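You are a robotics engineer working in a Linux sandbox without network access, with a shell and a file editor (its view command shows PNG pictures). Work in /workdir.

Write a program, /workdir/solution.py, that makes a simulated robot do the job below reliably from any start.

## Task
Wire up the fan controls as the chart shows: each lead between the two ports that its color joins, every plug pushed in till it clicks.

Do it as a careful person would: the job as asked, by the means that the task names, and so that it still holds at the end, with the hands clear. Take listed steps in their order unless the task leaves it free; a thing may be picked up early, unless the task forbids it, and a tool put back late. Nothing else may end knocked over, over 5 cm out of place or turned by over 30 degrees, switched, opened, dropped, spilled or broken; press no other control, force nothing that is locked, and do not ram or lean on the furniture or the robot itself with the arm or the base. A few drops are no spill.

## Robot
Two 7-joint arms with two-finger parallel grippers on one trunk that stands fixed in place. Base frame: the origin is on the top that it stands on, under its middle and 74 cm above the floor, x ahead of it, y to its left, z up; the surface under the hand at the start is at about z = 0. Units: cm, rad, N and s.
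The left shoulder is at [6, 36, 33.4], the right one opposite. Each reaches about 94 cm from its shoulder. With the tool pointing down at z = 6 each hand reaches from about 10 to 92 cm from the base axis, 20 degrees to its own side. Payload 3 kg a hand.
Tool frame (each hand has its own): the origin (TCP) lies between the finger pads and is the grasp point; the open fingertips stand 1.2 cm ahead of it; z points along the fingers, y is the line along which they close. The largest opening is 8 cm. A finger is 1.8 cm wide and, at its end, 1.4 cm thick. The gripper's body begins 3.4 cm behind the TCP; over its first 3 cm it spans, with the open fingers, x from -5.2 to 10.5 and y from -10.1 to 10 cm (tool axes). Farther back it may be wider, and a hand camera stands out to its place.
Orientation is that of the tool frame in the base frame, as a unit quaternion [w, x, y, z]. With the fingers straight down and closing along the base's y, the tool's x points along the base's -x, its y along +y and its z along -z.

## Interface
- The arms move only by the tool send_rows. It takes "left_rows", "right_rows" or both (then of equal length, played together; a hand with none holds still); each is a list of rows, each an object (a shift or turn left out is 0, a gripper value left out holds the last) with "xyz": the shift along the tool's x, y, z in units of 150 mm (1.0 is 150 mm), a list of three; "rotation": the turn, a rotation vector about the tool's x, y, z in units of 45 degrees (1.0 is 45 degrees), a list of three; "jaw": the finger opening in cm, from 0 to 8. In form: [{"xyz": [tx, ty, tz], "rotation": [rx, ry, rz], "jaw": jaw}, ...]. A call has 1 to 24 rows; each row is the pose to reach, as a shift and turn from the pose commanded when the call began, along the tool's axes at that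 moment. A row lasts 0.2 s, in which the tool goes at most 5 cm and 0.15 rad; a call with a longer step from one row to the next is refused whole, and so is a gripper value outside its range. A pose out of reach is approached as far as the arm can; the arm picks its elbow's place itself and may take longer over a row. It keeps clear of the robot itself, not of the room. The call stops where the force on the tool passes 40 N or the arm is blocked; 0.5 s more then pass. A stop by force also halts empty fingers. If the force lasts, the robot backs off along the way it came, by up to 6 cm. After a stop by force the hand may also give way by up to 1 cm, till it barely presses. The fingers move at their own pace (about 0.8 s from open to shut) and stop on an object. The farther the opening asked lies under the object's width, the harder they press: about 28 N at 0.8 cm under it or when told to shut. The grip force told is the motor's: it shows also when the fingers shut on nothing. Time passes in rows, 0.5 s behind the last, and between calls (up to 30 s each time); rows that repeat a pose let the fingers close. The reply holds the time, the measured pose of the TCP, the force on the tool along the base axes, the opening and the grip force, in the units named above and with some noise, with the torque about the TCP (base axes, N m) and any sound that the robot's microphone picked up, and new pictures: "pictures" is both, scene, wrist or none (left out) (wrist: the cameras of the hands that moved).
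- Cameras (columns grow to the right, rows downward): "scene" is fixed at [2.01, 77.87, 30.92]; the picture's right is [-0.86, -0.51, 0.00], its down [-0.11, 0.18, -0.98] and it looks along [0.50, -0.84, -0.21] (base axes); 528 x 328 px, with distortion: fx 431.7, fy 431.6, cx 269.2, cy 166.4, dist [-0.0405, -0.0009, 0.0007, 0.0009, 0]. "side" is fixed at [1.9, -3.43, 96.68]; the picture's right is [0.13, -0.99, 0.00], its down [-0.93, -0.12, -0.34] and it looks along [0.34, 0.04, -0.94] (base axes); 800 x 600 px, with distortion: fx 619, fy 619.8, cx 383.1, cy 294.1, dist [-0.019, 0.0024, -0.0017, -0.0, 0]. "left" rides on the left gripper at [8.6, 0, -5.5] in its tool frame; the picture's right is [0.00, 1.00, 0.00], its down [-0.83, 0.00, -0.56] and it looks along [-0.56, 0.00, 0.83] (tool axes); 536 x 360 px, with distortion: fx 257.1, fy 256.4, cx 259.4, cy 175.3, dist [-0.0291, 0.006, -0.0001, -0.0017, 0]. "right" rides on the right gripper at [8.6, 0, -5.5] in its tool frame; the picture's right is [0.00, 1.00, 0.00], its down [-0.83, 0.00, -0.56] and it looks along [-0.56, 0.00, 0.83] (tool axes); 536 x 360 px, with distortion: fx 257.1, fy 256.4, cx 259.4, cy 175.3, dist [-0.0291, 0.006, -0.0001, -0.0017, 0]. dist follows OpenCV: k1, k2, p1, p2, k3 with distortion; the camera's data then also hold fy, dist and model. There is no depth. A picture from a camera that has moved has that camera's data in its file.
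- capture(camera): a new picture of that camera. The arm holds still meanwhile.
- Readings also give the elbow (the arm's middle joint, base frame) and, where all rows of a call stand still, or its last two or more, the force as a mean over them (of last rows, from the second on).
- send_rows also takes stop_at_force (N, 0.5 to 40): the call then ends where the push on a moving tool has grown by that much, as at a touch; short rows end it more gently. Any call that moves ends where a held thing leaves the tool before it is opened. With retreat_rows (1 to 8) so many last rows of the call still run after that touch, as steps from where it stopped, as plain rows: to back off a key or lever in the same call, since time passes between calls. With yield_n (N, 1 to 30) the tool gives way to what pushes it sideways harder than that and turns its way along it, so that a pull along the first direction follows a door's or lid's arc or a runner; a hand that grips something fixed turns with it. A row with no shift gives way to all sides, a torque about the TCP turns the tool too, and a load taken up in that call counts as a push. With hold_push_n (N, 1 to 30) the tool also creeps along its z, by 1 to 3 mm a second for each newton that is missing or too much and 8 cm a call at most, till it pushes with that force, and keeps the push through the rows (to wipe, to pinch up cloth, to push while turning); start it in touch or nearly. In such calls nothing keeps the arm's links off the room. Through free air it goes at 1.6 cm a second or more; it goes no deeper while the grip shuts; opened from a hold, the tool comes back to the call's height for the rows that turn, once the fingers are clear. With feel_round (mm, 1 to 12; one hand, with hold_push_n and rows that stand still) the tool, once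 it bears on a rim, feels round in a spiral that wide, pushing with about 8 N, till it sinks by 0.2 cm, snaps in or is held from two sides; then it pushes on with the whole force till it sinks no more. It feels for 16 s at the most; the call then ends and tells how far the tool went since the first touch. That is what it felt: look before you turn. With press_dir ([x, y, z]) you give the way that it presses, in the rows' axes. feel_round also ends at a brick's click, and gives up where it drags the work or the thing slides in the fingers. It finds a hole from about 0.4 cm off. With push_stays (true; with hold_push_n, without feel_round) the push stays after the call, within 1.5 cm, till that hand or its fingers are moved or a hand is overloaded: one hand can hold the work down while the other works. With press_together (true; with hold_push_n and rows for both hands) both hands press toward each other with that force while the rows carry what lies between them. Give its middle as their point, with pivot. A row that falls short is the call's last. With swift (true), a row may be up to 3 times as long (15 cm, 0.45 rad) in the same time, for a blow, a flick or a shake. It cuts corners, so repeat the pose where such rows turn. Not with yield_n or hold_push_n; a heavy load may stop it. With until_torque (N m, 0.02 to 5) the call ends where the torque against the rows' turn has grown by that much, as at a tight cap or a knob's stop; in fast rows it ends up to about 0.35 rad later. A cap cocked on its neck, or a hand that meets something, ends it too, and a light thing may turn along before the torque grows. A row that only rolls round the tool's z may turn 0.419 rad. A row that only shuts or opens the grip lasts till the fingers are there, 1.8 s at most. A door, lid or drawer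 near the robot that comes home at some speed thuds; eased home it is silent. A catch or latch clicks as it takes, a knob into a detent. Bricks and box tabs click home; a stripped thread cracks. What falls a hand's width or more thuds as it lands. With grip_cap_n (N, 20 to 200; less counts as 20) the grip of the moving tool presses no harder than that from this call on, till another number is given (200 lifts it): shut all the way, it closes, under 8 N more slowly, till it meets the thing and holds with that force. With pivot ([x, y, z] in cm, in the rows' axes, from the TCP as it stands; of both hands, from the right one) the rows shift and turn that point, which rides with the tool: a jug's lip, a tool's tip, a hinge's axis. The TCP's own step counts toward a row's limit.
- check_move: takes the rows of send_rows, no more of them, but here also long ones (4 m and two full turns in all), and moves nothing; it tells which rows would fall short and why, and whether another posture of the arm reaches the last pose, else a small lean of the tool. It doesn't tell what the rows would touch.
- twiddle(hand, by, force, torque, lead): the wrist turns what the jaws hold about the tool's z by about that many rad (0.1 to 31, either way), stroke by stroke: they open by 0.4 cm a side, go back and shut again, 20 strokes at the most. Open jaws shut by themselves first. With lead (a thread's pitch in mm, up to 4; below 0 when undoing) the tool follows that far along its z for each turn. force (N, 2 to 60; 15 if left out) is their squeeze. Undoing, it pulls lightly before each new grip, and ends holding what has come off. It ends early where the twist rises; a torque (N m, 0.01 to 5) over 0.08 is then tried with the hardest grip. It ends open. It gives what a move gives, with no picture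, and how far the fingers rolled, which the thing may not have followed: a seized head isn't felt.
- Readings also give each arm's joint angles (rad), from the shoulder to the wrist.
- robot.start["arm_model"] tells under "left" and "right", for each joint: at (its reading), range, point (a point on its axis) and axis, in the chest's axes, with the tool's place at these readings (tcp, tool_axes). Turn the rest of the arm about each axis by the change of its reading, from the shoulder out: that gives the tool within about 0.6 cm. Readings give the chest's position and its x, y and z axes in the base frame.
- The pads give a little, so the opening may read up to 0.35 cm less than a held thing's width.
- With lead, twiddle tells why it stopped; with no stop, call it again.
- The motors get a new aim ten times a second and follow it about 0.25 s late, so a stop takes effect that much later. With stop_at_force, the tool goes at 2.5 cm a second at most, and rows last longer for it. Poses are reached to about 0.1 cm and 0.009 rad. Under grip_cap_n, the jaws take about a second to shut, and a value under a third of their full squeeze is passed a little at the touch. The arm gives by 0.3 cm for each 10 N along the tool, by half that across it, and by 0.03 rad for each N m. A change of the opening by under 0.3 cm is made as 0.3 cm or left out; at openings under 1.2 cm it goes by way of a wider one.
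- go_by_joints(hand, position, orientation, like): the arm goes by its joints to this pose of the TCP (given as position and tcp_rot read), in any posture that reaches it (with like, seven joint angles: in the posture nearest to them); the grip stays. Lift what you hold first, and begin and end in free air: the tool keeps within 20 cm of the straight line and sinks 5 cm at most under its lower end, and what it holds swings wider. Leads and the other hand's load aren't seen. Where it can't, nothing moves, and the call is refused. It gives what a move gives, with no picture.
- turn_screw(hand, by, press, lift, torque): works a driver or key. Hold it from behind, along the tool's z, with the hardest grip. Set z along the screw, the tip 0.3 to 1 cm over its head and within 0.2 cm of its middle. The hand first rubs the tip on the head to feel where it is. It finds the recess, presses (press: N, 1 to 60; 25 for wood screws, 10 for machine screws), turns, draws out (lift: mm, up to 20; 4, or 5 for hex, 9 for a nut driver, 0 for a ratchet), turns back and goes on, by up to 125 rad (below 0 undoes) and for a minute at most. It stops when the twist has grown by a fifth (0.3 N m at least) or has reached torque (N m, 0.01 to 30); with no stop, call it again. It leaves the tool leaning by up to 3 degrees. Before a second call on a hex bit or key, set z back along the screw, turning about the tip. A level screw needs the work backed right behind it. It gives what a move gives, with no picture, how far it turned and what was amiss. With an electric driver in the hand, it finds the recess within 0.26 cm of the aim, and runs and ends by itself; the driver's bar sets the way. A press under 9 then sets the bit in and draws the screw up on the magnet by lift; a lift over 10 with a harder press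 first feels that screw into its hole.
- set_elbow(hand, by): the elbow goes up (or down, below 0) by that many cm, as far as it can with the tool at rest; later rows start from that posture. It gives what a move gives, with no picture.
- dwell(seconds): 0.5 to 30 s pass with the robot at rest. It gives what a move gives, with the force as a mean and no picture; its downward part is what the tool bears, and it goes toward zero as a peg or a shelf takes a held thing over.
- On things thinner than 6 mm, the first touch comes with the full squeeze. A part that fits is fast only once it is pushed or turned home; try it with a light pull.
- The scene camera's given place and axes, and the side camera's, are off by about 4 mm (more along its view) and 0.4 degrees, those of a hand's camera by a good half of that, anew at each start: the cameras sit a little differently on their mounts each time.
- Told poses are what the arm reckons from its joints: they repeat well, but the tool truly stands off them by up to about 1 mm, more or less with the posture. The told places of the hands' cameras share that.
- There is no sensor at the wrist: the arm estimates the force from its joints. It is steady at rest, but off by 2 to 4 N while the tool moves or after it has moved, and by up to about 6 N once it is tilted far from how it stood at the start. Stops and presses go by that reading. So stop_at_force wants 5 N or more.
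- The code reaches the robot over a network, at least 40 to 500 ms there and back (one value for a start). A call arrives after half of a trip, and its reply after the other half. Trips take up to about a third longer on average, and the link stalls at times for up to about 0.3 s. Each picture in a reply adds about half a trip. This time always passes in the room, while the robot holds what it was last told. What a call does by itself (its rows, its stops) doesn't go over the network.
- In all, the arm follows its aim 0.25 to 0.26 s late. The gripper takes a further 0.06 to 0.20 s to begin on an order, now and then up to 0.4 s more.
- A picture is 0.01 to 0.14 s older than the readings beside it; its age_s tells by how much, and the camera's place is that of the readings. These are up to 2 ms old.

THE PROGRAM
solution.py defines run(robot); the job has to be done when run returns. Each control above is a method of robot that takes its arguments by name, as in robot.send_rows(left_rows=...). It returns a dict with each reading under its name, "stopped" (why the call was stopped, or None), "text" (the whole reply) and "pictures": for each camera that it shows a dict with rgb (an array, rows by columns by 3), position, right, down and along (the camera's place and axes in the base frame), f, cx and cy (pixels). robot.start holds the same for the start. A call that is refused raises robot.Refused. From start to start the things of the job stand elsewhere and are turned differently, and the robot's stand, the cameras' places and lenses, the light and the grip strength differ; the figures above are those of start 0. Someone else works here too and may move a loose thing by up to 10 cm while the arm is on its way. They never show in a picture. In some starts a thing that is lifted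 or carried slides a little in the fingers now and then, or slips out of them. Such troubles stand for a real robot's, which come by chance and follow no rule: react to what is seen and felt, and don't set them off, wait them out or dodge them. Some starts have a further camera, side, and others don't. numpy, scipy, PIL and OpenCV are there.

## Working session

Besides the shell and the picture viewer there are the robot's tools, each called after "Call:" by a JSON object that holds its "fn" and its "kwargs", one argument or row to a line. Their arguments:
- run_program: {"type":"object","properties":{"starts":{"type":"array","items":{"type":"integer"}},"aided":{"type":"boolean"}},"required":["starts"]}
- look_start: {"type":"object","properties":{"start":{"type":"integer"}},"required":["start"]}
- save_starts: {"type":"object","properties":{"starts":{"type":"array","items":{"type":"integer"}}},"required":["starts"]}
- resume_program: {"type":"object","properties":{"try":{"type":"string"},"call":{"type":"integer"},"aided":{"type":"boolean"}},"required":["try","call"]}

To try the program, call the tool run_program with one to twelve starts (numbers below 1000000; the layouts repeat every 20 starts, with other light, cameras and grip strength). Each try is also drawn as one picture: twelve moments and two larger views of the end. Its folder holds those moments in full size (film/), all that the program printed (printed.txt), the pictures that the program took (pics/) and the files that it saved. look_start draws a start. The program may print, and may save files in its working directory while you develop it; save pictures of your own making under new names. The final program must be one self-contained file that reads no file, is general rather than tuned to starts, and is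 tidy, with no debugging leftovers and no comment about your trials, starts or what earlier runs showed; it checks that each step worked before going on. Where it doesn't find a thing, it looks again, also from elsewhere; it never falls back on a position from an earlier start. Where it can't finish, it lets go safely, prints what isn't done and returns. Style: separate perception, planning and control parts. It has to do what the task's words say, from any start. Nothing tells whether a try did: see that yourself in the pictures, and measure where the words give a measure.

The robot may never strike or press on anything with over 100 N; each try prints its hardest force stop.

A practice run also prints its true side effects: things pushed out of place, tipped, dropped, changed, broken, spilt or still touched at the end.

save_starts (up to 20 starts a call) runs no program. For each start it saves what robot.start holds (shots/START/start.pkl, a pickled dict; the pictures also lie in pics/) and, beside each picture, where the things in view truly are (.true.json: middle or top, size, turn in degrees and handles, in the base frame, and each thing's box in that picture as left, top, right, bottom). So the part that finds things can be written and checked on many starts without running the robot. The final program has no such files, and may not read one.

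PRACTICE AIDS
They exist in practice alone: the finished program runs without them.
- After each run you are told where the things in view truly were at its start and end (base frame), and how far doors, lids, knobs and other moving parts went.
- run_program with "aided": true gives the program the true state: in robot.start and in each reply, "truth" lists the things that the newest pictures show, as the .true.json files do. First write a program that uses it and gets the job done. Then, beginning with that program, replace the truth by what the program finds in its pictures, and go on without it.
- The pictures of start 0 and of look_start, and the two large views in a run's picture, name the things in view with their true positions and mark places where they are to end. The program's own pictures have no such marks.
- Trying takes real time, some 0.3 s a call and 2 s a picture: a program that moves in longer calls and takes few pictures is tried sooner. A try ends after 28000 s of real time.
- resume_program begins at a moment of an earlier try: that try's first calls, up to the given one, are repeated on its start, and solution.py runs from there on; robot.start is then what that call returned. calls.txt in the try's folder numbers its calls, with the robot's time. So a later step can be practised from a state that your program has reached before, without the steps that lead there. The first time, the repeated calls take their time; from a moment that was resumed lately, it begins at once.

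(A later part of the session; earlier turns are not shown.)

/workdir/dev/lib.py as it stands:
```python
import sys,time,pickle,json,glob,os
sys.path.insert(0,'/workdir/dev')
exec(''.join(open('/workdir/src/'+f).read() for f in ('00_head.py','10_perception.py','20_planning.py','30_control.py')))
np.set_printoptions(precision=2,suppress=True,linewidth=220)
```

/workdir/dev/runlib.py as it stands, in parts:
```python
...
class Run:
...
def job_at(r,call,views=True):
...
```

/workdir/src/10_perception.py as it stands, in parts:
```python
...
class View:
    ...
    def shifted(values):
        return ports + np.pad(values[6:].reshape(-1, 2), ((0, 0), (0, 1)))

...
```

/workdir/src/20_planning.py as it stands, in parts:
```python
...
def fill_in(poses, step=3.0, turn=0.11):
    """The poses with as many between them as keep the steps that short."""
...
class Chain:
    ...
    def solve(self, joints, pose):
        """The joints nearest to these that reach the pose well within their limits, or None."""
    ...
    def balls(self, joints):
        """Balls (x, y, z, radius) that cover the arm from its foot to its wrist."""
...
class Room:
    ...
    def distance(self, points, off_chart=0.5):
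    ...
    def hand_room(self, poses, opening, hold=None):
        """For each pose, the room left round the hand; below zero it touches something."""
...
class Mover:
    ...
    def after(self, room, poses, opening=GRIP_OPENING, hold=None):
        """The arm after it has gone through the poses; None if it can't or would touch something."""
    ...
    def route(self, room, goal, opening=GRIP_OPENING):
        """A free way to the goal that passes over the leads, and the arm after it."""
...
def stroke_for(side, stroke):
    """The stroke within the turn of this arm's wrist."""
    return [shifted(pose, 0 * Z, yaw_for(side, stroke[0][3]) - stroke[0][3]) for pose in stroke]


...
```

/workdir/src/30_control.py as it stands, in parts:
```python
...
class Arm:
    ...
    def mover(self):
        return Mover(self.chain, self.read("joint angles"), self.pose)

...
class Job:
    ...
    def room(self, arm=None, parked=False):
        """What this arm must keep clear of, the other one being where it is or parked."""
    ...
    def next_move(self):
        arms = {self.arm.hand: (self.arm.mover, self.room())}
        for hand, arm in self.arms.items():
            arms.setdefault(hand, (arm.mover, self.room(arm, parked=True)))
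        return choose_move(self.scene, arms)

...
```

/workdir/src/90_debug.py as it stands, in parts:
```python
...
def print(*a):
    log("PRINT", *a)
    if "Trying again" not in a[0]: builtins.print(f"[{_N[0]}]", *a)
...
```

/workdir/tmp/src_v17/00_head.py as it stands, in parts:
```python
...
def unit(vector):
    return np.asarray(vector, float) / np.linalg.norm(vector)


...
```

```bash
cd /workdir && cat src/90_debug.py && python tmp/sum.py 022 0 1 2 11 && ls runs/022_start0 runs/022_start0/film | head -40 && cat dev/top.py
```

```text
# ---- development only ----
import pickle, time, traceback, builtins
np.set_printoptions(precision=2, suppress=True, linewidth=220)
_LOG = open("dbg.txt", "w"); _J = [None]; _N = [0]; _T = [[]]; _VIEWS = []; _PICS = []
def log(*a):
    builtins.print(f"[{_N[0]}]", *a, file=_LOG, flush=True)
def print(*a):
    log("PRINT", *a)
    if "Trying again" not in a[0]: builtins.print(f"[{_N[0]}]", *a)
class _Robot:
    def __init__(s, r): s._r = r; s.start = r.start; s.Refused = r.Refused
    def __getattr__(s, n):
        def f(**k):
            _N[0] += 1
            rep = getattr(s._r, n)(**k)
            if n == "capture":
                T = rep.get("truth") or []; _T[0] = T if isinstance(T, list) else T["things"]
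            elif rep.get("heard") or rep.get("stopped"):
                log("   heard", rep.get("heard"), "stopped", (rep.get("stopped") or "")[:150])
            if "feel_round" in k: log("   feel_round", [l for l in rep["text"].split("\n") if not l.startswith(("left", "right", "time", "chest"))])
            return rep
        return f
def _true(colour, near):
    T = [t for t in _T[0] if t["name"] == colour + " plug"]
    return min(T, key=lambda t: np.linalg.norm(t["centre"] - near)) if T else None
def _ps(p): return f"{p.colour} {p.centre} yaw {np.degrees(bearing(p.axis)):.0f} dip {np.degrees(np.arcsin(-p.axis[2])):.0f} m {p.match:.2f}"
def _err(p):
    t = _true(p.colour, p.centre)
    return "" if t is None else f" err {p.centre - t['centre']} true dip {90 - t.get('tilt', 0):.0f}"
def _wrap(cls, name, after=None, before=None):
    old = getattr(cls, name)
    def new(self, *a, **k):
        if before: before(self, *a, **k)
        t = time.process_time(); r = old(self, *a, **k)
        if after: after(self, r, time.process_time() - t, *a, **k)
        return r
    setattr(cls, name, new)
_init = View.__init__
def _vinit(self, picture, *a, **k):
    _init(self, picture, *a, **k); self.call = _N[0]
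    _PICS.append(dict(call=_N[0], pic={q: v for q, v in picture.items() if q != "rgb"}, args=a, truth=_T[0], hand=_J[0].arm.hand, mount=_J[0].arm.mount))
View.__init__ = _vinit
def _survey(j, r, t, *a, **k):
    log(f"SURVEY {j.arm.hand} t={j.readings['time']:.0f} cpu {t:.1f} filled {sorted(j.scene.filled)} chart {j.scene.chart.foot[:2]} {np.degrees(j.scene.chart.yaw):.1f} views {[v.call for v in j.scene.views]}")
    for p in j.scene.plugs:
        if not any(o.colour == p.colour and np.linalg.norm(o.centre - p.centre) < 0.6 for o in _VIEWS): log("   ", _ps(p))
    _VIEWS[:] = j.scene.plugs
    log("    seated:", [(t["name"][:3], t["centre"], t.get("tilt")) for t in _T[0] if "plug" in t["name"] and t["centre"][2] > 4.3 and str(t["centre"]) not in _SEEN and not _SEEN.add(str(t["centre"]))])
    want = 10 - len(j.scene.filled)
    if len(j.scene.plugs) != want: log("    MISSING", want - len(j.scene.plugs))
    s = j.scene; _STATES.append(dict(call=_N[0], ports=s.ports, wiring=s.wiring, chart=(s.chart.foot, s.chart.yaw), filled=set(s.filled), plugs=[(p.colour, p.centre, p.axis, p.match) for p in s.plugs], views=[v.call for v in s.views], setbacks=list(s.tried), hand=j.arm.hand, readings={k: v for k, v in j.readings.items() if k.startswith(("left", "right"))}))
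_STATES = []; _SEEN = set()
_wrap(Job, "survey", _survey)
_wrap(Job, "next_move", lambda j, m, t: log(f"MOVE cpu {t:.1f}", None if m is None else f"{m.hand} cost {m.cost:.1f} {_ps(m.plug)} -> " + (f"{m.kind} {m.stroke[-1][:2] - m.stroke[0][:2]} {np.degrees(m.stroke[0][3:])} open {m.opening:.1f}" if m.stroke else f"port {m.port} {m.kind} end {m.other_end} mate {m.mate}")))
_wrap(Job, "refind", lambda j, p, t, *a: log("   refind", _ps(p), _err(p)))
def _hold(j, h, t, h0, port):
    a = j.arm; w = Plug(h.colour, a.read("position") + a.axes @ h.centre, a.axes @ h.axis); T = _true(h.colour, w.centre)
    log(f"   hold {h.centre} th {np.degrees(h.slant):.0f} m {h.match:.2f} prior {h0.centre[::2]} {np.degrees(h0.slant):.0f} w {a.read('width')} yl {np.degrees(a.pose[3:]).round()}", f"true {(T['centre'] - a.pose[:3]) @ a.axes} tilt {T.get('tilt', 0)}" if T else "")
_wrap(Job, "look_at_hold", _hold)
_send = Arm.send
def _send2(a, rows, **k):
    f = a.read("force"); r = _send(a, rows, **k)
    if r: log(f"   stop at {a.pose[:3]} {np.degrees(a.pose[3:]).round()} force {f} -> {a.read('force')} guard {k.get('stop_at_force')}")
    return r
Arm.send = _send2
_S = []
def _sent(a, r, t, rows, **k):
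    if _S: _S.append((a.pose[2] - _S[0], a.read("force")[2]))
def _pressed(j, r, t, home):
    log(f"   press {r} at {j.arm.pose[:2]} grip {j.arm.read('gripper_force')}:", " ".join(f"{h:.2f}/{f:.0f}" for h, f in _S[1:])); _S.clear()
_wrap(Job, "press", _pressed, lambda j, home: _S.__setitem__(slice(None), [home]))
_wrap(Arm, "send", _sent)
_fh = find_hole
def find_hole(view, near):
    r = _fh(view, near); log("   hole", r if r is None else f"{r[:2]} shift {(r - near)[:2]}"); return r
_wrap(Job, "learn_camera", lambda j, r, t, v: log("camera", j.arm.hand, j.arm.mount[:3], np.degrees(j.arm.mount[3:]), j.scene.ports[[0, 8, 9], :2].ravel()))
_H = []
_wrap(Arm, "send", lambda a, r, t, *x, **k: _H.append(int(np.linalg.norm(a.read("force")))))
_wrap(Arm, "haul", lambda a, r, t, *x: log("   hauled to", a.pose[:2], *_H), lambda a, *x: _H.clear())
_wrap(Job, "__init__", lambda j, r, t, robot: _J.__setitem__(0, j))
_run = run
def run(robot):
    t = time.time()
    try: _run(_Robot(robot))
    except Exception:
        log(traceback.format_exc()); builtins.print(traceback.format_exc()[-700:])
    j = _J[0]
    pickle.dump(dict(pics=_PICS, states=_STATES, start={k: v if k != "pictures" else {n: dict(position=p["position"]) for n, p in v.items()} for k, v in robot.start.items()}), open("dbg.pkl", "wb"))
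    if _T[0]: log("END", [(t["name"][:3], t["centre"]) for t in _T[0] if "plug" in t["name"]])
    builtins.print(f"real {time.time() - t:.0f} s, cpu {time.process_time():.0f} s")
022_start0 |38R blu(35,23,87)>3!|80R blu(46,-5,-13)>4!|116R red(45,26,83)>0!|159L red(44,9,-23)>1!|199R yel(45,18,87)>8!|245R yel(41,-9,34)>7!|283L gre(39,-20,-88)>6!|329R gre(42,8,30)>9!|369R bla(49,18,102)>free M1|446R bla(42,-21,151)>drag M1|478R bla(41,-13,114)>5 stop@495 stop@497 <right arm was held up: stopped in row 3 (r> M1|521 none M1|537 none|553 none
022_start1 |38R yel(40,23,93)>8!|82R yel(44,-10,28)>7!|120R gre(35,27,98)>9!|162R gre(35,-6,80)>6!|199L red(40,-19,-92)>1!|243L red(43,36,14)>0 <plug can't be brought to its port as it is>|260L red(43,36,14)>0!|298L blu(46,-23,-70)>4 <there is no room round plug>|311R blu(35,11,104)>3!|355L blu(41,-10,-28)>4!|394R bla(49,8,100)>free|460R bla(57,-26,-92)>free thud M1 M1|521R bla(48,-38,-176)>push <plug is no longer where it was>|533R bla(48,-38,-177)>drag M1 M1|565R bla(44,-41,-161)>push M1 M1|595R bla(46,-42,-150)>push M1|625R bla(48,-43,-145)>push M1 M1|655R bla(50,-44,-132)>push <plug is no longer where it was> M1 M1|681R bla(50,-44,-134)>drag M1 M1|712R bla(44,-41,-154)>push M1|741R bla(43,-38,-176)>drag M1 M1|774R bla(44,-41,-164)>push M1|804R bla(46,-42,-158)>drag M1 M1|835R bla(44,-39,-179)>push <plug is no longer where it was> M1 M1|861R bla(44,-39,180)>drag M1 M1|892 none|908 none|924 none
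022_start2 |38R blu(35,15,91)>3!|82R blu(47,-10,-22)>4!|118L red(42,-22,-89)>0!|163L red(44,4,-13)>1!|201R yel(45,21,88)>8!|247R yel(41,-14,40)>7!|284L gre(38,-23,-93)>6!|328R gre(42,3,31)>9!|368R bla(48,11,102)>free M1 M1|443R bla(41,-19,114)>free|495R bla(42,-24,101)>2 <plug has turned too far in fingers>|527R bla(41,16,70)>2!|569L bla(41,-7,-46)>5!
022_start11 |38R blu(33,22,94)>3!|81R blu(44,-7,-17)>4!|121L red(43,-13,-88)>1!|165R red(41,35,10)>0!|208R bla(50,-15,-83)>push|223R bla(49,21,101)>push|238R bla(43,20,127)>2!|284R bla(42,-3,-8)>5!|322R yel(60,-17,-43)>free|382R yel(44,-15,96)>8!|426R yel(40,-9,35)>7!|464R gre(37,23,92)>6!|508R gre(41,8,13)>9!
runs/022_start0:
calls.txt
dbg.pkl
dbg.txt
film
film.png
pics
printed.txt
solution.py

runs/022_start0/film:
00_0s.png
01_41s.png
02_92s.png
03_133s.png
04_199s.png
05_304s.png
06_435s.png
07_611s.png
08_848s.png
09_992s.png
10_1168s.png
11_1340s.png
from tp2 import *
def top(r,s,x0=18,x1=64,y0=-42,y1=42,step=0.14,z=0.3):
    A,B=np.meshgrid(np.arange(x1,x0,-step),np.arange(y1,y0,-step),indexing='ij')
    pts=np.dstack([A,B,0*A+z])
    ims=np.array([v.sample(r.und(v.call).astype(np.float32),pts) for v in s.views])
    d=np.array([np.linalg.norm(pts[...,:2]-v.origin[:2],axis=-1) for v in s.views]); d[np.isnan(ims[...,0])]=1e9
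    im=np.take_along_axis(ims,d.argmin(0)[None,...,None],0)[0]
    return np.nan_to_num(im).clip(0,255).astype(np.uint8).copy()
if __name__=='__main__':
    ims=[]
    for a in sys.argv[1:]:
        name,c=(a.split(':')+['0'])[:2]; r=Run(name); S=sorted(r.states); c=int(c); c=S[c] if abs(c)<25 else min(S,key=lambda k:abs(k-c))
        j=job_at(r,c); s=j.scene; s.tried=[]
        ims.append(label(top(r,s),f'{name[4:]}:{c} '+''))
    mosaic(ims,2)
```

```bash
cd /workdir && grep -n -A70 "MOVE free" runs/022_start0/dbg.txt | cut -c1-260 | head -150
```

```text
(no output)
```

```bash
cd /workdir && grep -n -A60 -- "-> free" runs/022_start0/dbg.txt | cut -c1-260 | head -90; echo ------; grep -n -A22 -- "-> free" runs/022_start1/dbg.txt | cut -c1-260 | head -50
```

```text
91:[369] MOVE cpu 0.4 right cost 15.2 black [48.88 18.01  0.55] yaw 102 dip -6 m 0.88 -> free [ -1.51 -23.25] [-11.13  -7.  ] open 5.1
92-[418]    hauled to [ 49.77 -24.65] 1 3 2 2 1 1 1 0 2 2 7 13 8 7 4 4 6 10 4 9 10 10 10 12 13 11 12 16 20 21 18
93-[432] SURVEY right t=1029 cpu 2.2 filled [0, 1, 3, 4, 6, 7, 8, 9] chart [54.47  8.  ] 3.3 views [428, 430, 432]
94-[432]     black [ 42.52 -21.     0.52] yaw 151 dip 1 m 0.80
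95-[432]     seated: []
96-[432]     MISSING 1
97-[446] SURVEY right t=1054 cpu 2.3 filled [0, 1, 3, 4, 6, 7, 8, 9] chart [54.41  7.22] 3.9 views [436, 438, 440, 442, 444, 446]
98-[446]     black [28.03 23.74  0.77] yaw -4 dip -0 m 0.60
99-[446]     seated: []
100-[446] MOVE cpu 1.6 right cost 11.1 black [ 42.47 -20.98   0.5 ] yaw 151 dip 1 m 0.80 -> drag [-1.56  9.  ] [103.87   0.  ] open 4.8
101-[449]    refind black [ 42.47 -21.01   0.65] yaw 151 dip 0 m 0.79  err [ 0.07 -0.01 -0.05] true dip 0
102-[464] SURVEY right t=1099 cpu 2.0 filled [0, 1, 3, 4, 6, 7, 8, 9] chart [54.47  7.3 ] 4.4 views [460, 462, 464]
103-[464]     black [ 41.38 -12.5    0.61] yaw 114 dip 1 m 0.85
104-[464]     seated: [('gre', [38.8, -26.5, 4.7], 1)]
105-[464]     MISSING 1
106-[478] SURVEY right t=1123 cpu 2.8 filled [0, 1, 3, 4, 6, 7, 8, 9] chart [54.41  7.38] 3.9 views [468, 470, 472, 474, 476, 478]
107-[478]     black [28.05 23.71  0.84] yaw -4 dip 5 m 0.60
108-[478]     seated: []
109-[478] MOVE cpu 2.9 right cost 8.0 black [ 41.34 -12.54   0.43] yaw 114 dip 1 m 0.86 -> port 5 seat end [44.31 10.93  0.65] mate [28.05 23.71  0.84]
110-[481]    refind black [ 41.34 -12.54   0.65] yaw 114 dip 0 m 0.85  err [ 0.04 -0.04  0.05] true dip 0
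111-[483]    refind black [ 41.38 -12.57   0.65] yaw 114 dip 0 m 0.75  err [ 0.08 -0.07  0.05] true dip 0
112-[495]    heard None stopped stopped in row 3 (right hand): the force on the tool changed by as much as was asked; the commanded pose now lies on the row's line, as far along as t
113-[495]    stop at [32.64 -5.86 15.4 ] [-4. 49.] force [1.  2.  1.3] -> [1.7 3.3 1.8] guard 12
114-[497]    heard None stopped stopped in row 9 (right hand): the force on the tool changed by as much as was asked; the commanded pose now lies on the row's line, as far along as t
115-[497]    stop at [39.61 33.37  7.84] [102. -10.] force [-0.2 -0.9 -0.1] -> [-1.   0.3  0.1] guard 12
116-[499] PRINT Trying again: the right arm was held up: stopped in row 3 (right hand): the force on the tool changed by as much as was asked; the commanded pose now lies on the row's line, as far along as the tool got
117-[507] SURVEY right t=1237 cpu 2.8 filled [0, 1, 3, 4, 6, 7, 8, 9] chart [41.67 21.3 ] -5.5 views [503, 505, 507]
118-[507]     black [39.52 31.4   1.  ] yaw -171 dip 25 m 0.86
119-[507]     seated: []
120-[507]     MISSING 1
121-[521] SURVEY right t=1263 cpu 5.4 filled [0, 1, 3, 4, 6, 7, 8, 9] chart [41.73 21.38] -5.8 views [511, 513, 515, 517, 519, 521]
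122-[521]     black [28.05 23.73  0.81] yaw -4 dip 0 m 0.60
123-[521]     seated: []
124-[521] MOVE cpu 2.6 None
125-[537] SURVEY left t=1296 cpu 4.7 filled [0, 1, 3, 4, 6, 7, 8, 9] chart [41.73 21.38] -6.3 views [527, 529, 531, 533, 535, 537]
126-[537]     seated: []
127-[537]     MISSING 1
128-[537] MOVE cpu 0.5 None
129-[553] SURVEY right t=1325 cpu 6.3 filled [0, 1, 3, 4, 6, 7, 8, 9] chart [41.73 21.47] -5.6 views [543, 545, 547, 549, 551, 553]
130-[553]     black [28.06 23.72  0.82] yaw -2 dip 5 m 0.60
131-[553]     seated: []
132-[553] MOVE cpu 1.9 None
133-[557] PRINT Not plugged in: wall FAN, receiver FAN IN
134-[557] END [('blu', [26.0, 7.5, 4.8]), ('blu', [26.0, -0.5, 4.7]), ('gre', [38.8, -26.5, 4.7]), ('gre', [26.0, -10.5, 4.7]), ('red', [26.0, 26.5, 4.7]), ('red', [25.9, 17.5, 4.8]), ('yel', [26.0, -24.5, 4.8]), ('yel', [26.1, -15.5, 4.7]), ('bla', [39.5, 31.
------
110:[394] MOVE cpu 0.3 right cost 16.5 black [49.01  8.17  0.58] yaw 100 dip 1 m 0.88 -> free [  0.58 -30.8 ] [-18.24  -7.  ] open 6.5
111-[446]    hauled to [ 50.05 -26.57] 2 2 0 1 1 1 0 1 0 0 0 1 2 0 3 0 1 1 1 1 1 1 0 1 1 2 1 1 1 2 1 2
112-[460] SURVEY right t=1052 cpu 2.6 filled [0, 1, 3, 4, 6, 7, 8, 9] chart [53.22  4.27] 1.4 views [456, 458, 460]
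113-[460]     black [ 57.18 -25.7    0.75] yaw -92 dip 7 m 0.72
114-[460]     black [ 48.71 -27.22   0.49] yaw -121 dip -3 m 0.69
115-[460]     seated: []
116:[460] MOVE cpu 0.3 right cost 11.9 black [ 57.18 -25.7    0.75] yaw -92 dip 7 m 0.72 -> free [-1.79 -4.3 ] [21.41  0.  ] open 2.5
117-[493]    hauled to [ 50.83 -35.5 ] 2 3 2 2 2 2 2 1 8 4 4 5 11 15 10
118-[500]    heard thud stopped 
119-[507] SURVEY right t=1126 cpu 2.6 filled [0, 1, 3, 4, 6, 7, 8, 9] chart [52.39  1.68] 5.8 views [503, 505, 507]
120-[507]     black [ 47.67 -37.74   0.54] yaw -176 dip -2 m 0.74
121-[507]     seated: []
122-[507]     MISSING 1
123-[521] SURVEY right t=1148 cpu 2.9 filled [0, 1, 3, 4, 6, 7, 8, 9] chart [52.63 -0.7 ] 6.3 views [511, 513, 515, 517, 519, 521]
124-[521]     seated: []
125-[521]     MISSING 1
126-[521] MOVE cpu 10.3 right cost 19.0 black [ 47.63 -37.74   0.51] yaw -176 dip -1 m 0.70 -> push [-0.2   2.84] [ 93.99 -12.  ] open 0.0
127-[525] PRINT Trying again: the plug is no longer where it was
128-[533] SURVEY right t=1186 cpu 2.9 filled [0, 1, 3, 4, 6, 7, 8, 9] chart [52.8  -1.86] 6.2 views [529, 531, 533]
129-[533]     black [74.65 40.11  0.49] yaw -73 dip 12 m 0.61
130-[533]     seated: []
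131-[533] MOVE cpu 12.9 right cost 21.2 black [ 47.64 -37.79   0.49] yaw -177 dip -2 m 0.71 -> drag [-3.84 -3.  ] [-173.83  -15.  ] open 2.5
132-[536]    refind black [ 47.65 -37.71   0.65] yaw -175 dip 0 m 0.71  err [ 0.25  0.09 -0.05] true dip 0
133-[551] SURVEY right t=1243 cpu 1.9 filled [0, 1, 3, 4, 6, 7, 8, 9] chart [52.8  -1.86] 6.2 views [547, 549, 551]
134-[551]     black [ 43.83 -40.2    1.14] yaw -158 dip 7 m 0.76
135-[551]     seated: []
136-[551]     MISSING 1
137-[565] SURVEY right t=1264 cpu 4.5 filled [0, 1, 3, 4, 6, 7, 8, 9] chart [52.74 -1.77] 6.0 views [555, 557, 559, 561, 563, 565]
138-[565]     black [ 43.94 -40.71   0.19] yaw -161 dip 0 m 0.71
```

```bash
cd /workdir && cat dev/tp2.py dev/runlib.py | head -90; cat dev/top.py >/dev/null; cd dev && python top.py 022_start0:369 022_start0:446 022_start1:394 022_start1:460 022_start1:521 022_start2:443
```

```text
from runlib import *
def ms(m): return m and f"{m.hand} {m.kind} {m.cost:.1f} {m.plug.colour} {m.plug.centre[:2].round(1)} {np.degrees(bearing(m.plug.axis)):.0f} "+(f"by {(m.stroke[-1]-m.stroke[0])[:2].round(1)} yl {np.degrees(m.stroke[0][3:]).round()} op {m.opening:.1f}" if m.stroke else f"port {m.port} end {m.other_end[:2].round(1)}")
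if __name__=='__main__':
  for name in sys.argv[1].split(','):
    r=Run(name); S=sorted(r.states)
    for c in ([S[int(a)] if abs(int(a))<25 else int(a) for a in sys.argv[2:]] or S[:1]):
        j=job_at(r,c); j.scene.tried=[t for t in j.scene.tried if t[0]!='take']; t=time.time(); m=j.next_move()
        print(name,c,sorted(j.scene.filled),'%.1fs'%(time.time()-t), ms(m),flush=True)
from lib import *
class Run:
    def __init__(s, name):
        s.dir='/workdir/runs/'+name
        s.d=pickle.load(open(s.dir+'/dbg.pkl','rb'))
        files=sorted([f for f in glob.glob(s.dir+'/pics/*.png') if not os.path.basename(f).startswith('000') and ('left' in os.path.basename(f) or 'right' in os.path.basename(f))], key=lambda f:int(os.path.basename(f).split('_')[0]))
        s.pics={}
        for p,f in zip(s.d['pics'],files): p['file']=f; s.pics[p['call']]=p
        s.states={q['call']:q for q in s.d['states']}
    def bgr(s,c): return cv2.imread(s.pics[c]['file'])
    def view(s,c):
        p=s.pics[c]; v=View(dict(p['pic'],rgb=s.bgr(c)[...,::-1]),*p['args'])
        if p['mount'] is not None: v.remount(p['mount'])
        v.call=c
        return v
    def und(s,c):
        p=s.pics[c]['pic']; K=np.array([[p['f'],0,p['cx']],[0,p['fy'],p['cy']],[0,0,1]])
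        return cv2.undistort(s.bgr(c),K,np.array(p['dist'],float))
    def truth(s,c,colour,near):
        T=[t for t in s.pics[c]['truth'] if t['name']==colour+' plug']
        return min(T,key=lambda t:np.linalg.norm(np.array(t['centre'])-near)) if T else None
def mosaic(ims,cols,out='/workdir/tmp/a.png',scale=1):
    ims=[cv2.resize(i,None,fx=scale,fy=scale,interpolation=cv2.INTER_AREA if scale<1 else cv2.INTER_CUBIC) for i in ims]
    h=max(i.shape[0] for i in ims); w=max(i.shape[1] for i in ims)
    rows=(len(ims)+cols-1)//cols; M=np.zeros((rows*h,cols*w,3),np.uint8)
    for k,i in enumerate(ims): M[k//cols*h:k//cols*h+i.shape[0],k%cols*w:k%cols*w+i.shape[1]]=i
    cv2.imwrite(out,M)
def contour(im,mask,col):
    cs,_=cv2.findContours(mask.astype(np.uint8),cv2.RETR_LIST,cv2.CHAIN_APPROX_NONE); cv2.drawContours(im,cs,-1,col,1)
def label(im,t): cv2.putText(im,str(t),(4,16),cv2.FONT_HERSHEY_SIMPLEX,0.55,(255,0,255),2); return im
def main():
    r=Run(sys.argv[1]); cols=int(sys.argv[2]); sc=float(sys.argv[3])
    mosaic([label(r.bgr(int(c)),c) for c in sys.argv[4:]],cols,scale=sc)
def job_at(r,call,views=True):
    n=int(r.dir.split('start')[1])
    start=r.d.get('start') or pickle.load(open(f'/workdir/shots/{n}/start.pkl','rb'))
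    class R: pass
    R.start=start; j=Job(R); st=r.states[call]
    j.readings=dict(start); j.readings.update(st['readings']); j.arm=j.arms[st['hand']]
    j.scene=Scene(st['ports'],st['wiring'],Chart(*st['chart']),set(st['filled']),[Plug(*p) for p in st['plugs']],[],st['setbacks'])
    if views:
        j.scene.views=[r.view(c) for c in st['views']]
        for v in j.scene.views: v.hide(j.scene.chart.corners())
    return j
if __name__=='__main__': main()
```

View /workdir/tmp/a.png

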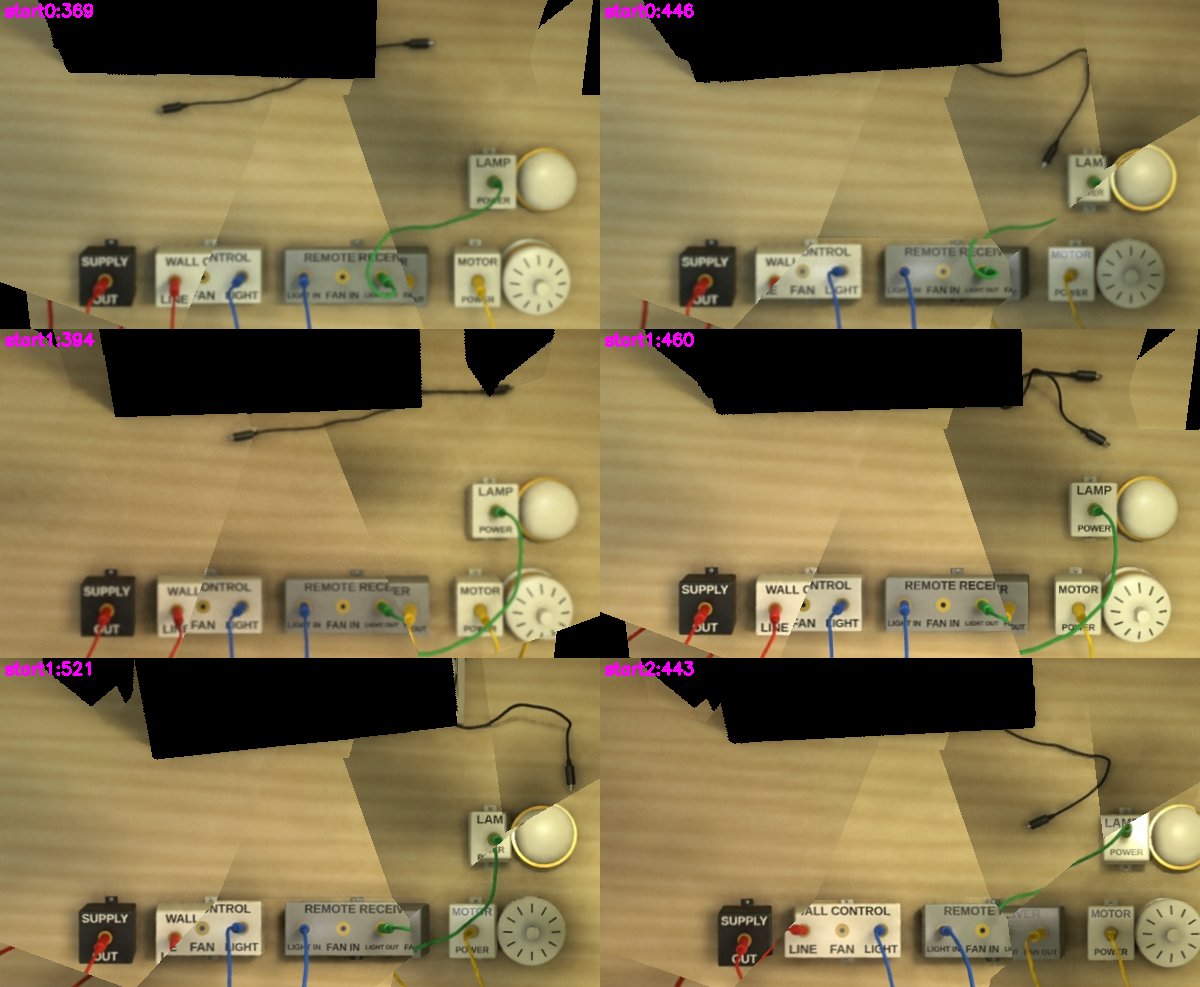

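View /workdir/runs/022_start0/film.png

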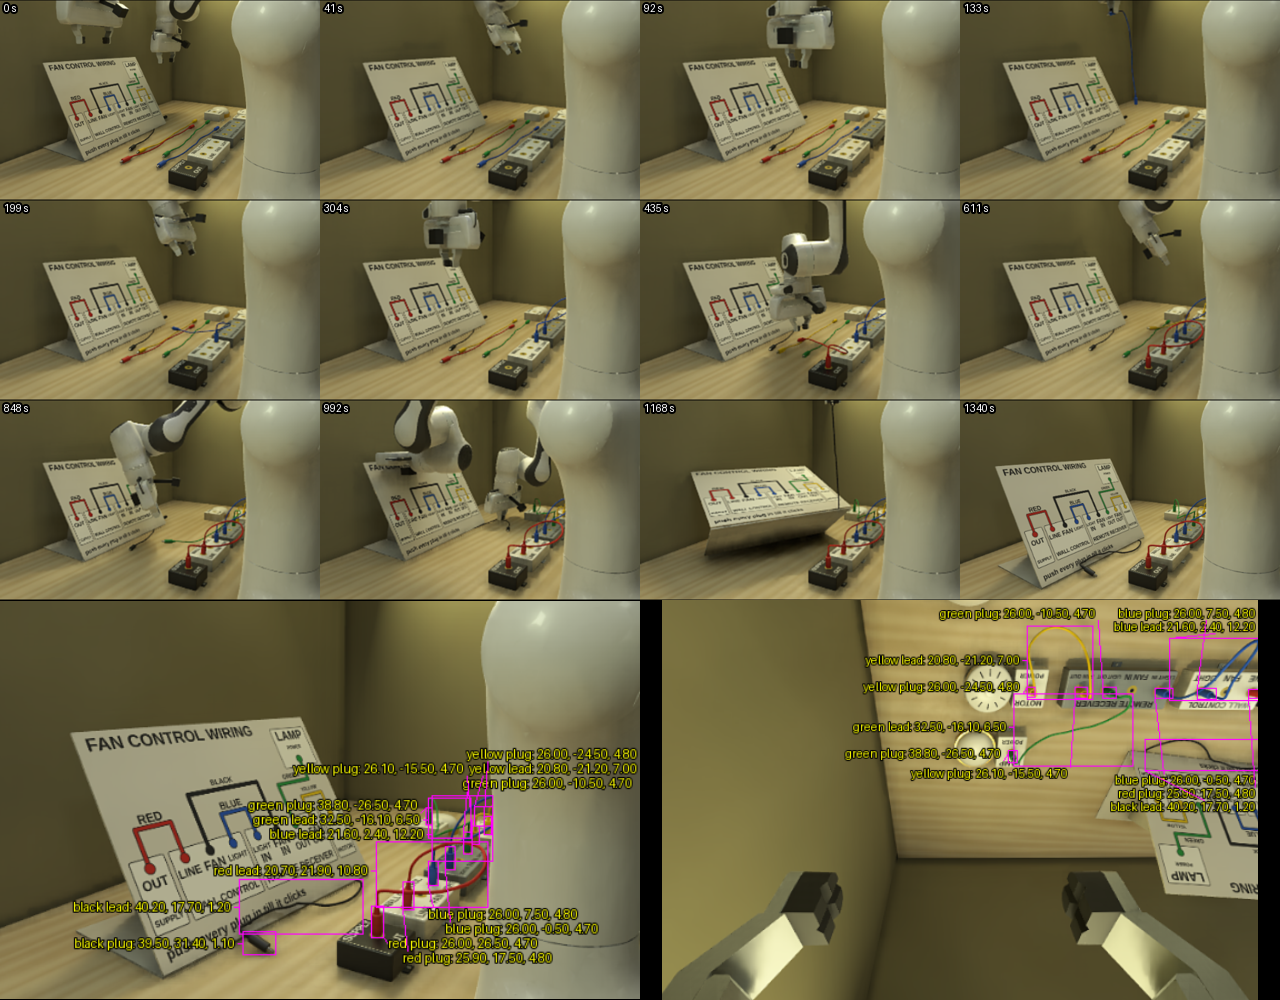

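```bash
cd /workdir && sed -n 460,503p runs/022_start1/calls.txt | cut -c1-200; ls runs/022_start1/film; cd dev; cat > /tmp/h.py <<'E'
import sys; sys.path.insert(0,'/workdir/dev')
from runlib import *
for name,c in (('022_start0',369),('022_start1',394),('022_start1',460),('022_start2',368),('022_start11',322)):
    r=Run(name); c=min(r.states,key=lambda k:abs(k-c)); j=job_at(r,c); m=j.next_move()
    arm=j.arms[m.hand]; room=j.room(arm,parked=True); st=stroke_for(arm.side,m.stroke)
    _,there=arm.mover.route(room,shifted(st[0],8*Z),m.opening); there=there.after(room,st[:2],m.opening)
    path=fill_in([st[1],st[2],shifted(st[2],m.onward)],step=1.0)
    print(name,c,m.kind,st[0].round(2),st[2].round(2),m.onward.round(1),'corner',(j.scene.chart.foot+21*unit(m.onward)).round(1))
    J=there.joints
    for p in path:
        J=arm.chain.solve(J,p)
        if J is None: print('  nosolve',p); break
        b=arm.chain.balls(J)[:8]; d=room.distance(b[:,:3])-b[:,3]
        hr=room.hand_room(p,0)[0]
        if d.min()<0.8 or hr<0.1: print('  ',p[:2].round(1),'hand',hr.round(2),'ball',d.argmin(),d.min().round(1),b[d.argmin()].round(0))
E
python /tmp/h.py
```

```text
460 1052.0 s capture
461 1058.9 s send_rows
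462 1061.7 s send_rows
463 1063.5 s send_rows
464 1064.6 s send_rows
465 1070.4 s send_rows
466 1073.4 s send_rows
467 1076.3 s send_rows
468 1077.3 s send_rows
469 1078.3 s send_rows
470 1079.2 s send_rows
471 1080.2 s send_rows
472 1081.1 s send_rows
473 1082.1 s send_rows
474 1083.0 s send_rows
475 1084.0 s send_rows
476 1085.0 s send_rows
477 1085.9 s send_rows
478 1086.9 s send_rows
479 1087.8 s send_rows
480 1088.8 s send_rows
481 1089.7 s send_rows
482 1090.7 s send_rows
483 1091.7 s send_rows
484 1092.6 s send_rows
485 1093.6 s send_rows
486 1094.5 s send_rows
487 1095.5 s send_rows
488 1096.5 s send_rows
489 1097.4 s send_rows
490 1098.4 s send_rows
491 1099.3 s send_rows
492 1100.3 s send_rows
493 1101.2 s send_rows
494 1102.2 s send_rows
495 1103.2 s send_rows
496 1104.4 s send_rows
497 1108.5 s go_by_joints
498 1109.4 s send_rows
499 1114.0 s send_rows
500 1116.0 s send_rows
501 1118.2 s go_by_joints
502 1121.1 s send_rows
503 1121.2 s capture
00_0s.png
01_40s.png
02_129s.png
03_191s.png
04_300s.png
05_494s.png
06_699s.png
07_1076s.png
08_1275s.png
09_1492s.png
10_1840s.png
11_2041s.png
022_start0 369 free [51.37  3.41  1.38 -0.19 -0.12] [ 49.86 -19.84   1.68  -0.19  -0.12] [ -0.3 -13.2  -0. ] corner [53.6 -9.9  0.2]
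   [ 49.7 -25.5] hand 0.01 ball 1 7.8 [ 35. -25.  21.   5.]
   [ 49.7 -26.5] hand -0.79 ball 1 7.8 [ 35. -26.  21.   5.]
   [ 49.7 -27.4] hand -0.71 ball 1 7.8 [ 35. -27.  21.   5.]
   [ 49.7 -28.4] hand -0.65 ball 1 7.8 [ 35. -28.  21.   5.]
   [ 49.7 -29.3] hand -0.48 ball 1 7.9 [ 35. -28.  21.   5.]
   [ 49.7 -30.2] hand -0.93 ball 7 7.9 [ 27. -39.  59.   6.]
   [ 49.6 -31.2] hand -0.43 ball 7 7.4 [ 27. -40.  59.   6.]
022_start1 394 free [49.7   4.22  1.38 -0.32 -0.12] [ 50.28 -26.57   1.68  -0.32  -0.12] [  0.6 -20.7  -0. ] corner [ 53.5 -16.5   0.2]
   [ 50.3 -27.6] hand -0.21 ball 7 0.7 [ 28. -46.  56.   6.]
   [ 50.3 -28.6] hand -1.02 ball 7 0.3 [ 27. -47.  56.   6.]
   [ 50.4 -29.5] hand -0.73 ball 7 -0.1 [ 27. -47.  56.   6.]
   [ 50.4 -30.5] hand -1.13 ball 7 -0.5 [ 27. -47.  56.   6.]
   [ 50.4 -31.5] hand -0.71 ball 7 -0.9 [ 27. -48.  56.   6.]
   [ 50.5 -32.5] hand -0.42 ball 7 -1.3 [ 26. -48.  56.   6.]
   [ 50.5 -33.5] hand 0.43 ball 7 -1.7 [ 26. -49.  56.   6.]
   [ 50.5 -34.5] hand 0.56 ball 7 -2.1 [ 26. -49.  56.   6.]
   [ 50.6 -35.5] hand 0.56 ball 7 -2.5 [ 25. -49.  56.   6.]
   [ 50.6 -36.5] hand 0.56 ball 7 -2.8 [ 25. -50.  56.   6.]
   [ 50.6 -37.4] hand 0.56 ball 7 -3.2 [ 25. -50.  56.   6.]
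   [ 50.6 -38.4] hand 0.56 ball 7 -3.6 [ 25. -51.  56.   6.]
   [ 50.7 -39.4] hand 0.56 ball 7 -4.0 [ 24. -51.  56.   6.]
   [ 50.7 -40.4] hand 0.65 ball 7 -4.4 [ 24. -51.  56.   6.]
   [ 50.7 -41.4] hand 1.14 ball 7 -4.8 [ 24. -52.  56.   6.]
   [ 50.8 -42.4] hand 0.73 ball 7 -5.2 [ 23. -52.  56.   6.]
   [ 50.8 -43.4] hand -0.26 ball 7 -5.6 [ 23. -53.  56.   6.]
   [ 50.8 -44.4] hand -1.25 ball 7 -6.0 [ 23. -53.  56.   6.]
   [ 50.9 -45.3] hand -2.24 ball 7 -6.4 [ 22. -53.  56.   6.]
   [ 50.9 -46.3] hand -3.22 ball 7 -6.8 [ 22. -54.  56.   6.]
   [ 50.9 -47.3] hand -4.21 ball 7 -7.2 [ 22. -54.  56.   6.]
022_start1 460 free [ 52.27 -22.51   1.28   0.37   0.  ] [ 50.48 -26.8    1.58   0.37   0.  ] [ 0.2 -9.  -0. ] corner [ 53.7 -16.7   0.2]
022_start2 368 free [50.42 -2.45  1.38 -0.19 -0.12] [ 49.57 -26.72   1.68  -0.19  -0.12] [ -0.2 -14.2  -0. ] corner [ 53.2 -16.8   0.2]
   [ 49.5 -30.5] hand -0.09 ball 7 7.6 [ 27. -39.  59.   6.]
   [ 49.5 -31.5] hand -0.88 ball 7 7.1 [ 27. -40.  59.   6.]
   [ 49.5 -32.4] hand -0.66 ball 7 6.6 [ 27. -40.  59.   6.]
   [ 49.5 -33.4] hand -0.7 ball 7 6.1 [ 27. -41.  59.   6.]
   [ 49.5 -34.3] hand -0.39 ball 7 5.5 [ 26. -41.  59.   6.]
   [ 49.5 -35.3] hand -0.89 ball 7 5.0 [ 26. -42.  59.   6.]
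   [ 49.5 -36.2] hand -0.31 ball 7 4.4 [ 26. -43.  59.   6.]
022_start11 322 free [51.11 -7.31  1.28  0.05  0.  ] [ 51.83 -24.8    1.58   0.05   0.  ] [ 0.4 -9.  -0. ] corner [ 54.9 -14.6   0.2]
```

View /workdir/runs/022_start1/film.png

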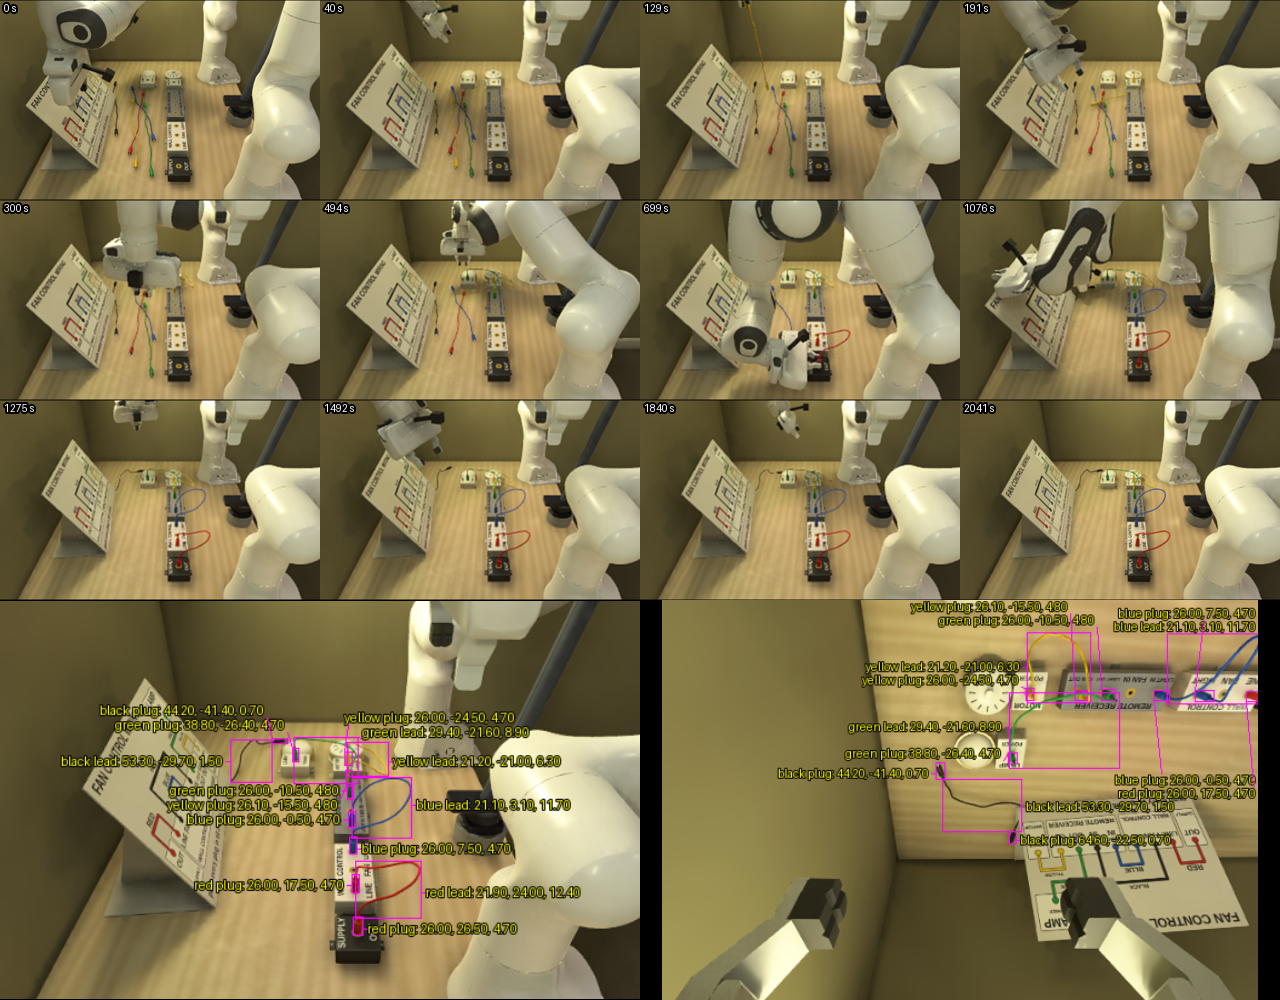

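```bash
cd /workdir && for r in 020_start0 020_start2 020_start11 021_start0 021_start2 021_start11 022_start0 022_start1 022_start2 022_start11; do echo == $r; grep -E "SURVEY|hauled|-> free|pull|press.*chart|steady" runs/$r/dbg.txt | sed -E 's/filled \[[^]]*\]//; s/views.*//' | awk '/SURVEY/{k=$0; sub(/.*chart/,"",k); if(k!=last) print $1, "chart", k; last=k; next} {print substr($0,1,330)}' | tail -12; done; ls tmp/*.py | head -50
```

```text
== 020_start0
[44] chart  [53.88 11.02] -1.5 
[117] chart  [53.5   7.16] 6.4 
== 020_start2
[44] chart  [53.39  4.57] -0.2 
[114] chart  [53.82 -7.75] 6.0 
== 020_start11
[44] chart  [53.82  6.54] 2.6 
[115] chart  [53.99  4.89] 5.4 
== 021_start0
[44] chart  [53.86 11.09] -1.4 
[146] chart  [54.97 10.39] 2.9 
== 021_start2
[44] chart  [53.39  4.57] -0.2 
[150] chart  [53.65  4.78] 0.5 
== 021_start11
[44] chart  [53.82  6.46] 2.5 
[116] chart  [53.99  6.79] 2.1 
== 022_start0
[329] chart  [53.91 10.79] -2.0 
[369] chart  [53.97 11.09] -1.1 
[369] MOVE cpu 0.4 right cost 15.2 black [48.88 18.01  0.55] yaw 102 dip -6 m 0.88 -> free [ -1.51 -23.25] [-11.13  -7.  ] open 5.1
[418]    hauled to [ 49.77 -24.65] 1 3 2 2 1 1 1 0 2 2 7 13 8 7 4 4 6 10 4 9 10 10 10 12 13 11 12 16 20 21 18
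[432] chart  [54.47  8.  ] 3.3 
[446] chart  [54.41  7.22] 3.9 
[464] chart  [54.47  7.3 ] 4.4 
[478] chart  [54.41  7.38] 3.9 
[507] chart  [41.67 21.3 ] -5.5 
[521] chart  [41.73 21.38] -5.8 
[537] chart  [41.73 21.38] -6.3 
[553] chart  [41.73 21.47] -5.6 
== 022_start1
[760] chart  [52.8  -1.87] 6.2 
[774] chart  [52.74 -1.71] 6.0 
[790] chart  [52.8  -1.87] 6.2 
[804] chart  [52.74 -1.71] 6.1 
[821] chart  [52.8  -1.87] 6.3 
[835] chart  [52.74 -1.71] 6.1 
[847] chart  [52.8  -1.87] 6.2 
[861] chart  [52.74 -1.71] 6.0 
[878] chart  [52.8  -1.96] 6.2 
[892] chart  [52.74 -1.8 ] 6.2 
[908] chart  [52.47 -1.5 ] 5.9 
[924] chart  [52.8  -1.83] 6.0 
== 022_start2
[328] chart  [53.68  4.36] -0.8 
[368] chart  [53.45  4.24] -0.7 
[368] MOVE cpu 0.4 right cost 14.9 black [48.26 11.26  0.46] yaw 102 dip -0 m 0.80 -> free [ -0.85 -24.27] [-10.69  -7.  ] open 5.7
[415]    hauled to [ 49.59 -29.05] 2 1 1 1 2 1 0 1 0 1 3 4 3 3 2 3 3 1 2 7 12 17 16 12 4 9 17 10 12
[429] chart  [53.77  2.3 ] 2.4 
[443] chart  [53.71  2.54] 2.9 
[443] MOVE cpu 0.8 right cost 18.0 black [ 41.13 -19.42   0.37] yaw 114 dip 2 m 0.76 -> free [-0.3  -8.03] [22.89  0.  ] open 4.5
[481]    hauled to [ 52.13 -37.6 ] 0 7 17 19 22 25 25 26 25 28 30 1 2 1 1 1 2 2 1 2
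[495] chart  [54.27  1.39] 4.4 
[527] chart  [54.21  1.39] 4.3 
[569] chart  [54.27  1.39] 4.4 
[610] chart  [54.39  1.3 ] 4.7 
== 022_start11
[208] chart  [53.88  6.42] 2.6 
[223] chart  [53.88  6.42] 2.7 
[238] chart  [53.88  6.33] 2.7 
[284] chart  [53.88  6.42] 2.6 
[322] chart  [53.88  6.33] 2.7 
[322] MOVE cpu 1.6 right cost 15.4 yellow [ 60.45 -17.09   1.1 ] yaw -43 dip 2 m 0.85 -> free [  0.72 -17.49] [2.69 0.  ] open 3.5
[368]    hauled to [ 52.12 -33.73] 2 5 3 3 2 1 1 2 3 12 16 22 23 24 25 28 9 0 2 1 1 2 3 1 3 2 2 1
[382] chart  [54.05  5.39] 3.6 
[426] chart  [54.05  5.47] 3.6 
[464] chart  [54.11  4.98] 3.5 
[508] chart  [54.11  5.07] 3.4 
[547] chart  [54.11  5.31] 3.4 
tmp/c.py
tmp/e1.py
tmp/e2.py
tmp/e3.py
tmp/e4.py
tmp/e5.py
tmp/e6.py
tmp/ed.py
tmp/exp1.py
tmp/exp2.py
tmp/exp3.py
tmp/exp4.py
tmp/exp5.py
tmp/insp1.py
tmp/m.py
tmp/mos.py
tmp/sum.py
tmp/t.py
tmp/t2.py
tmp/t3.py
tmp/t4.py
tmp/t5.py
```

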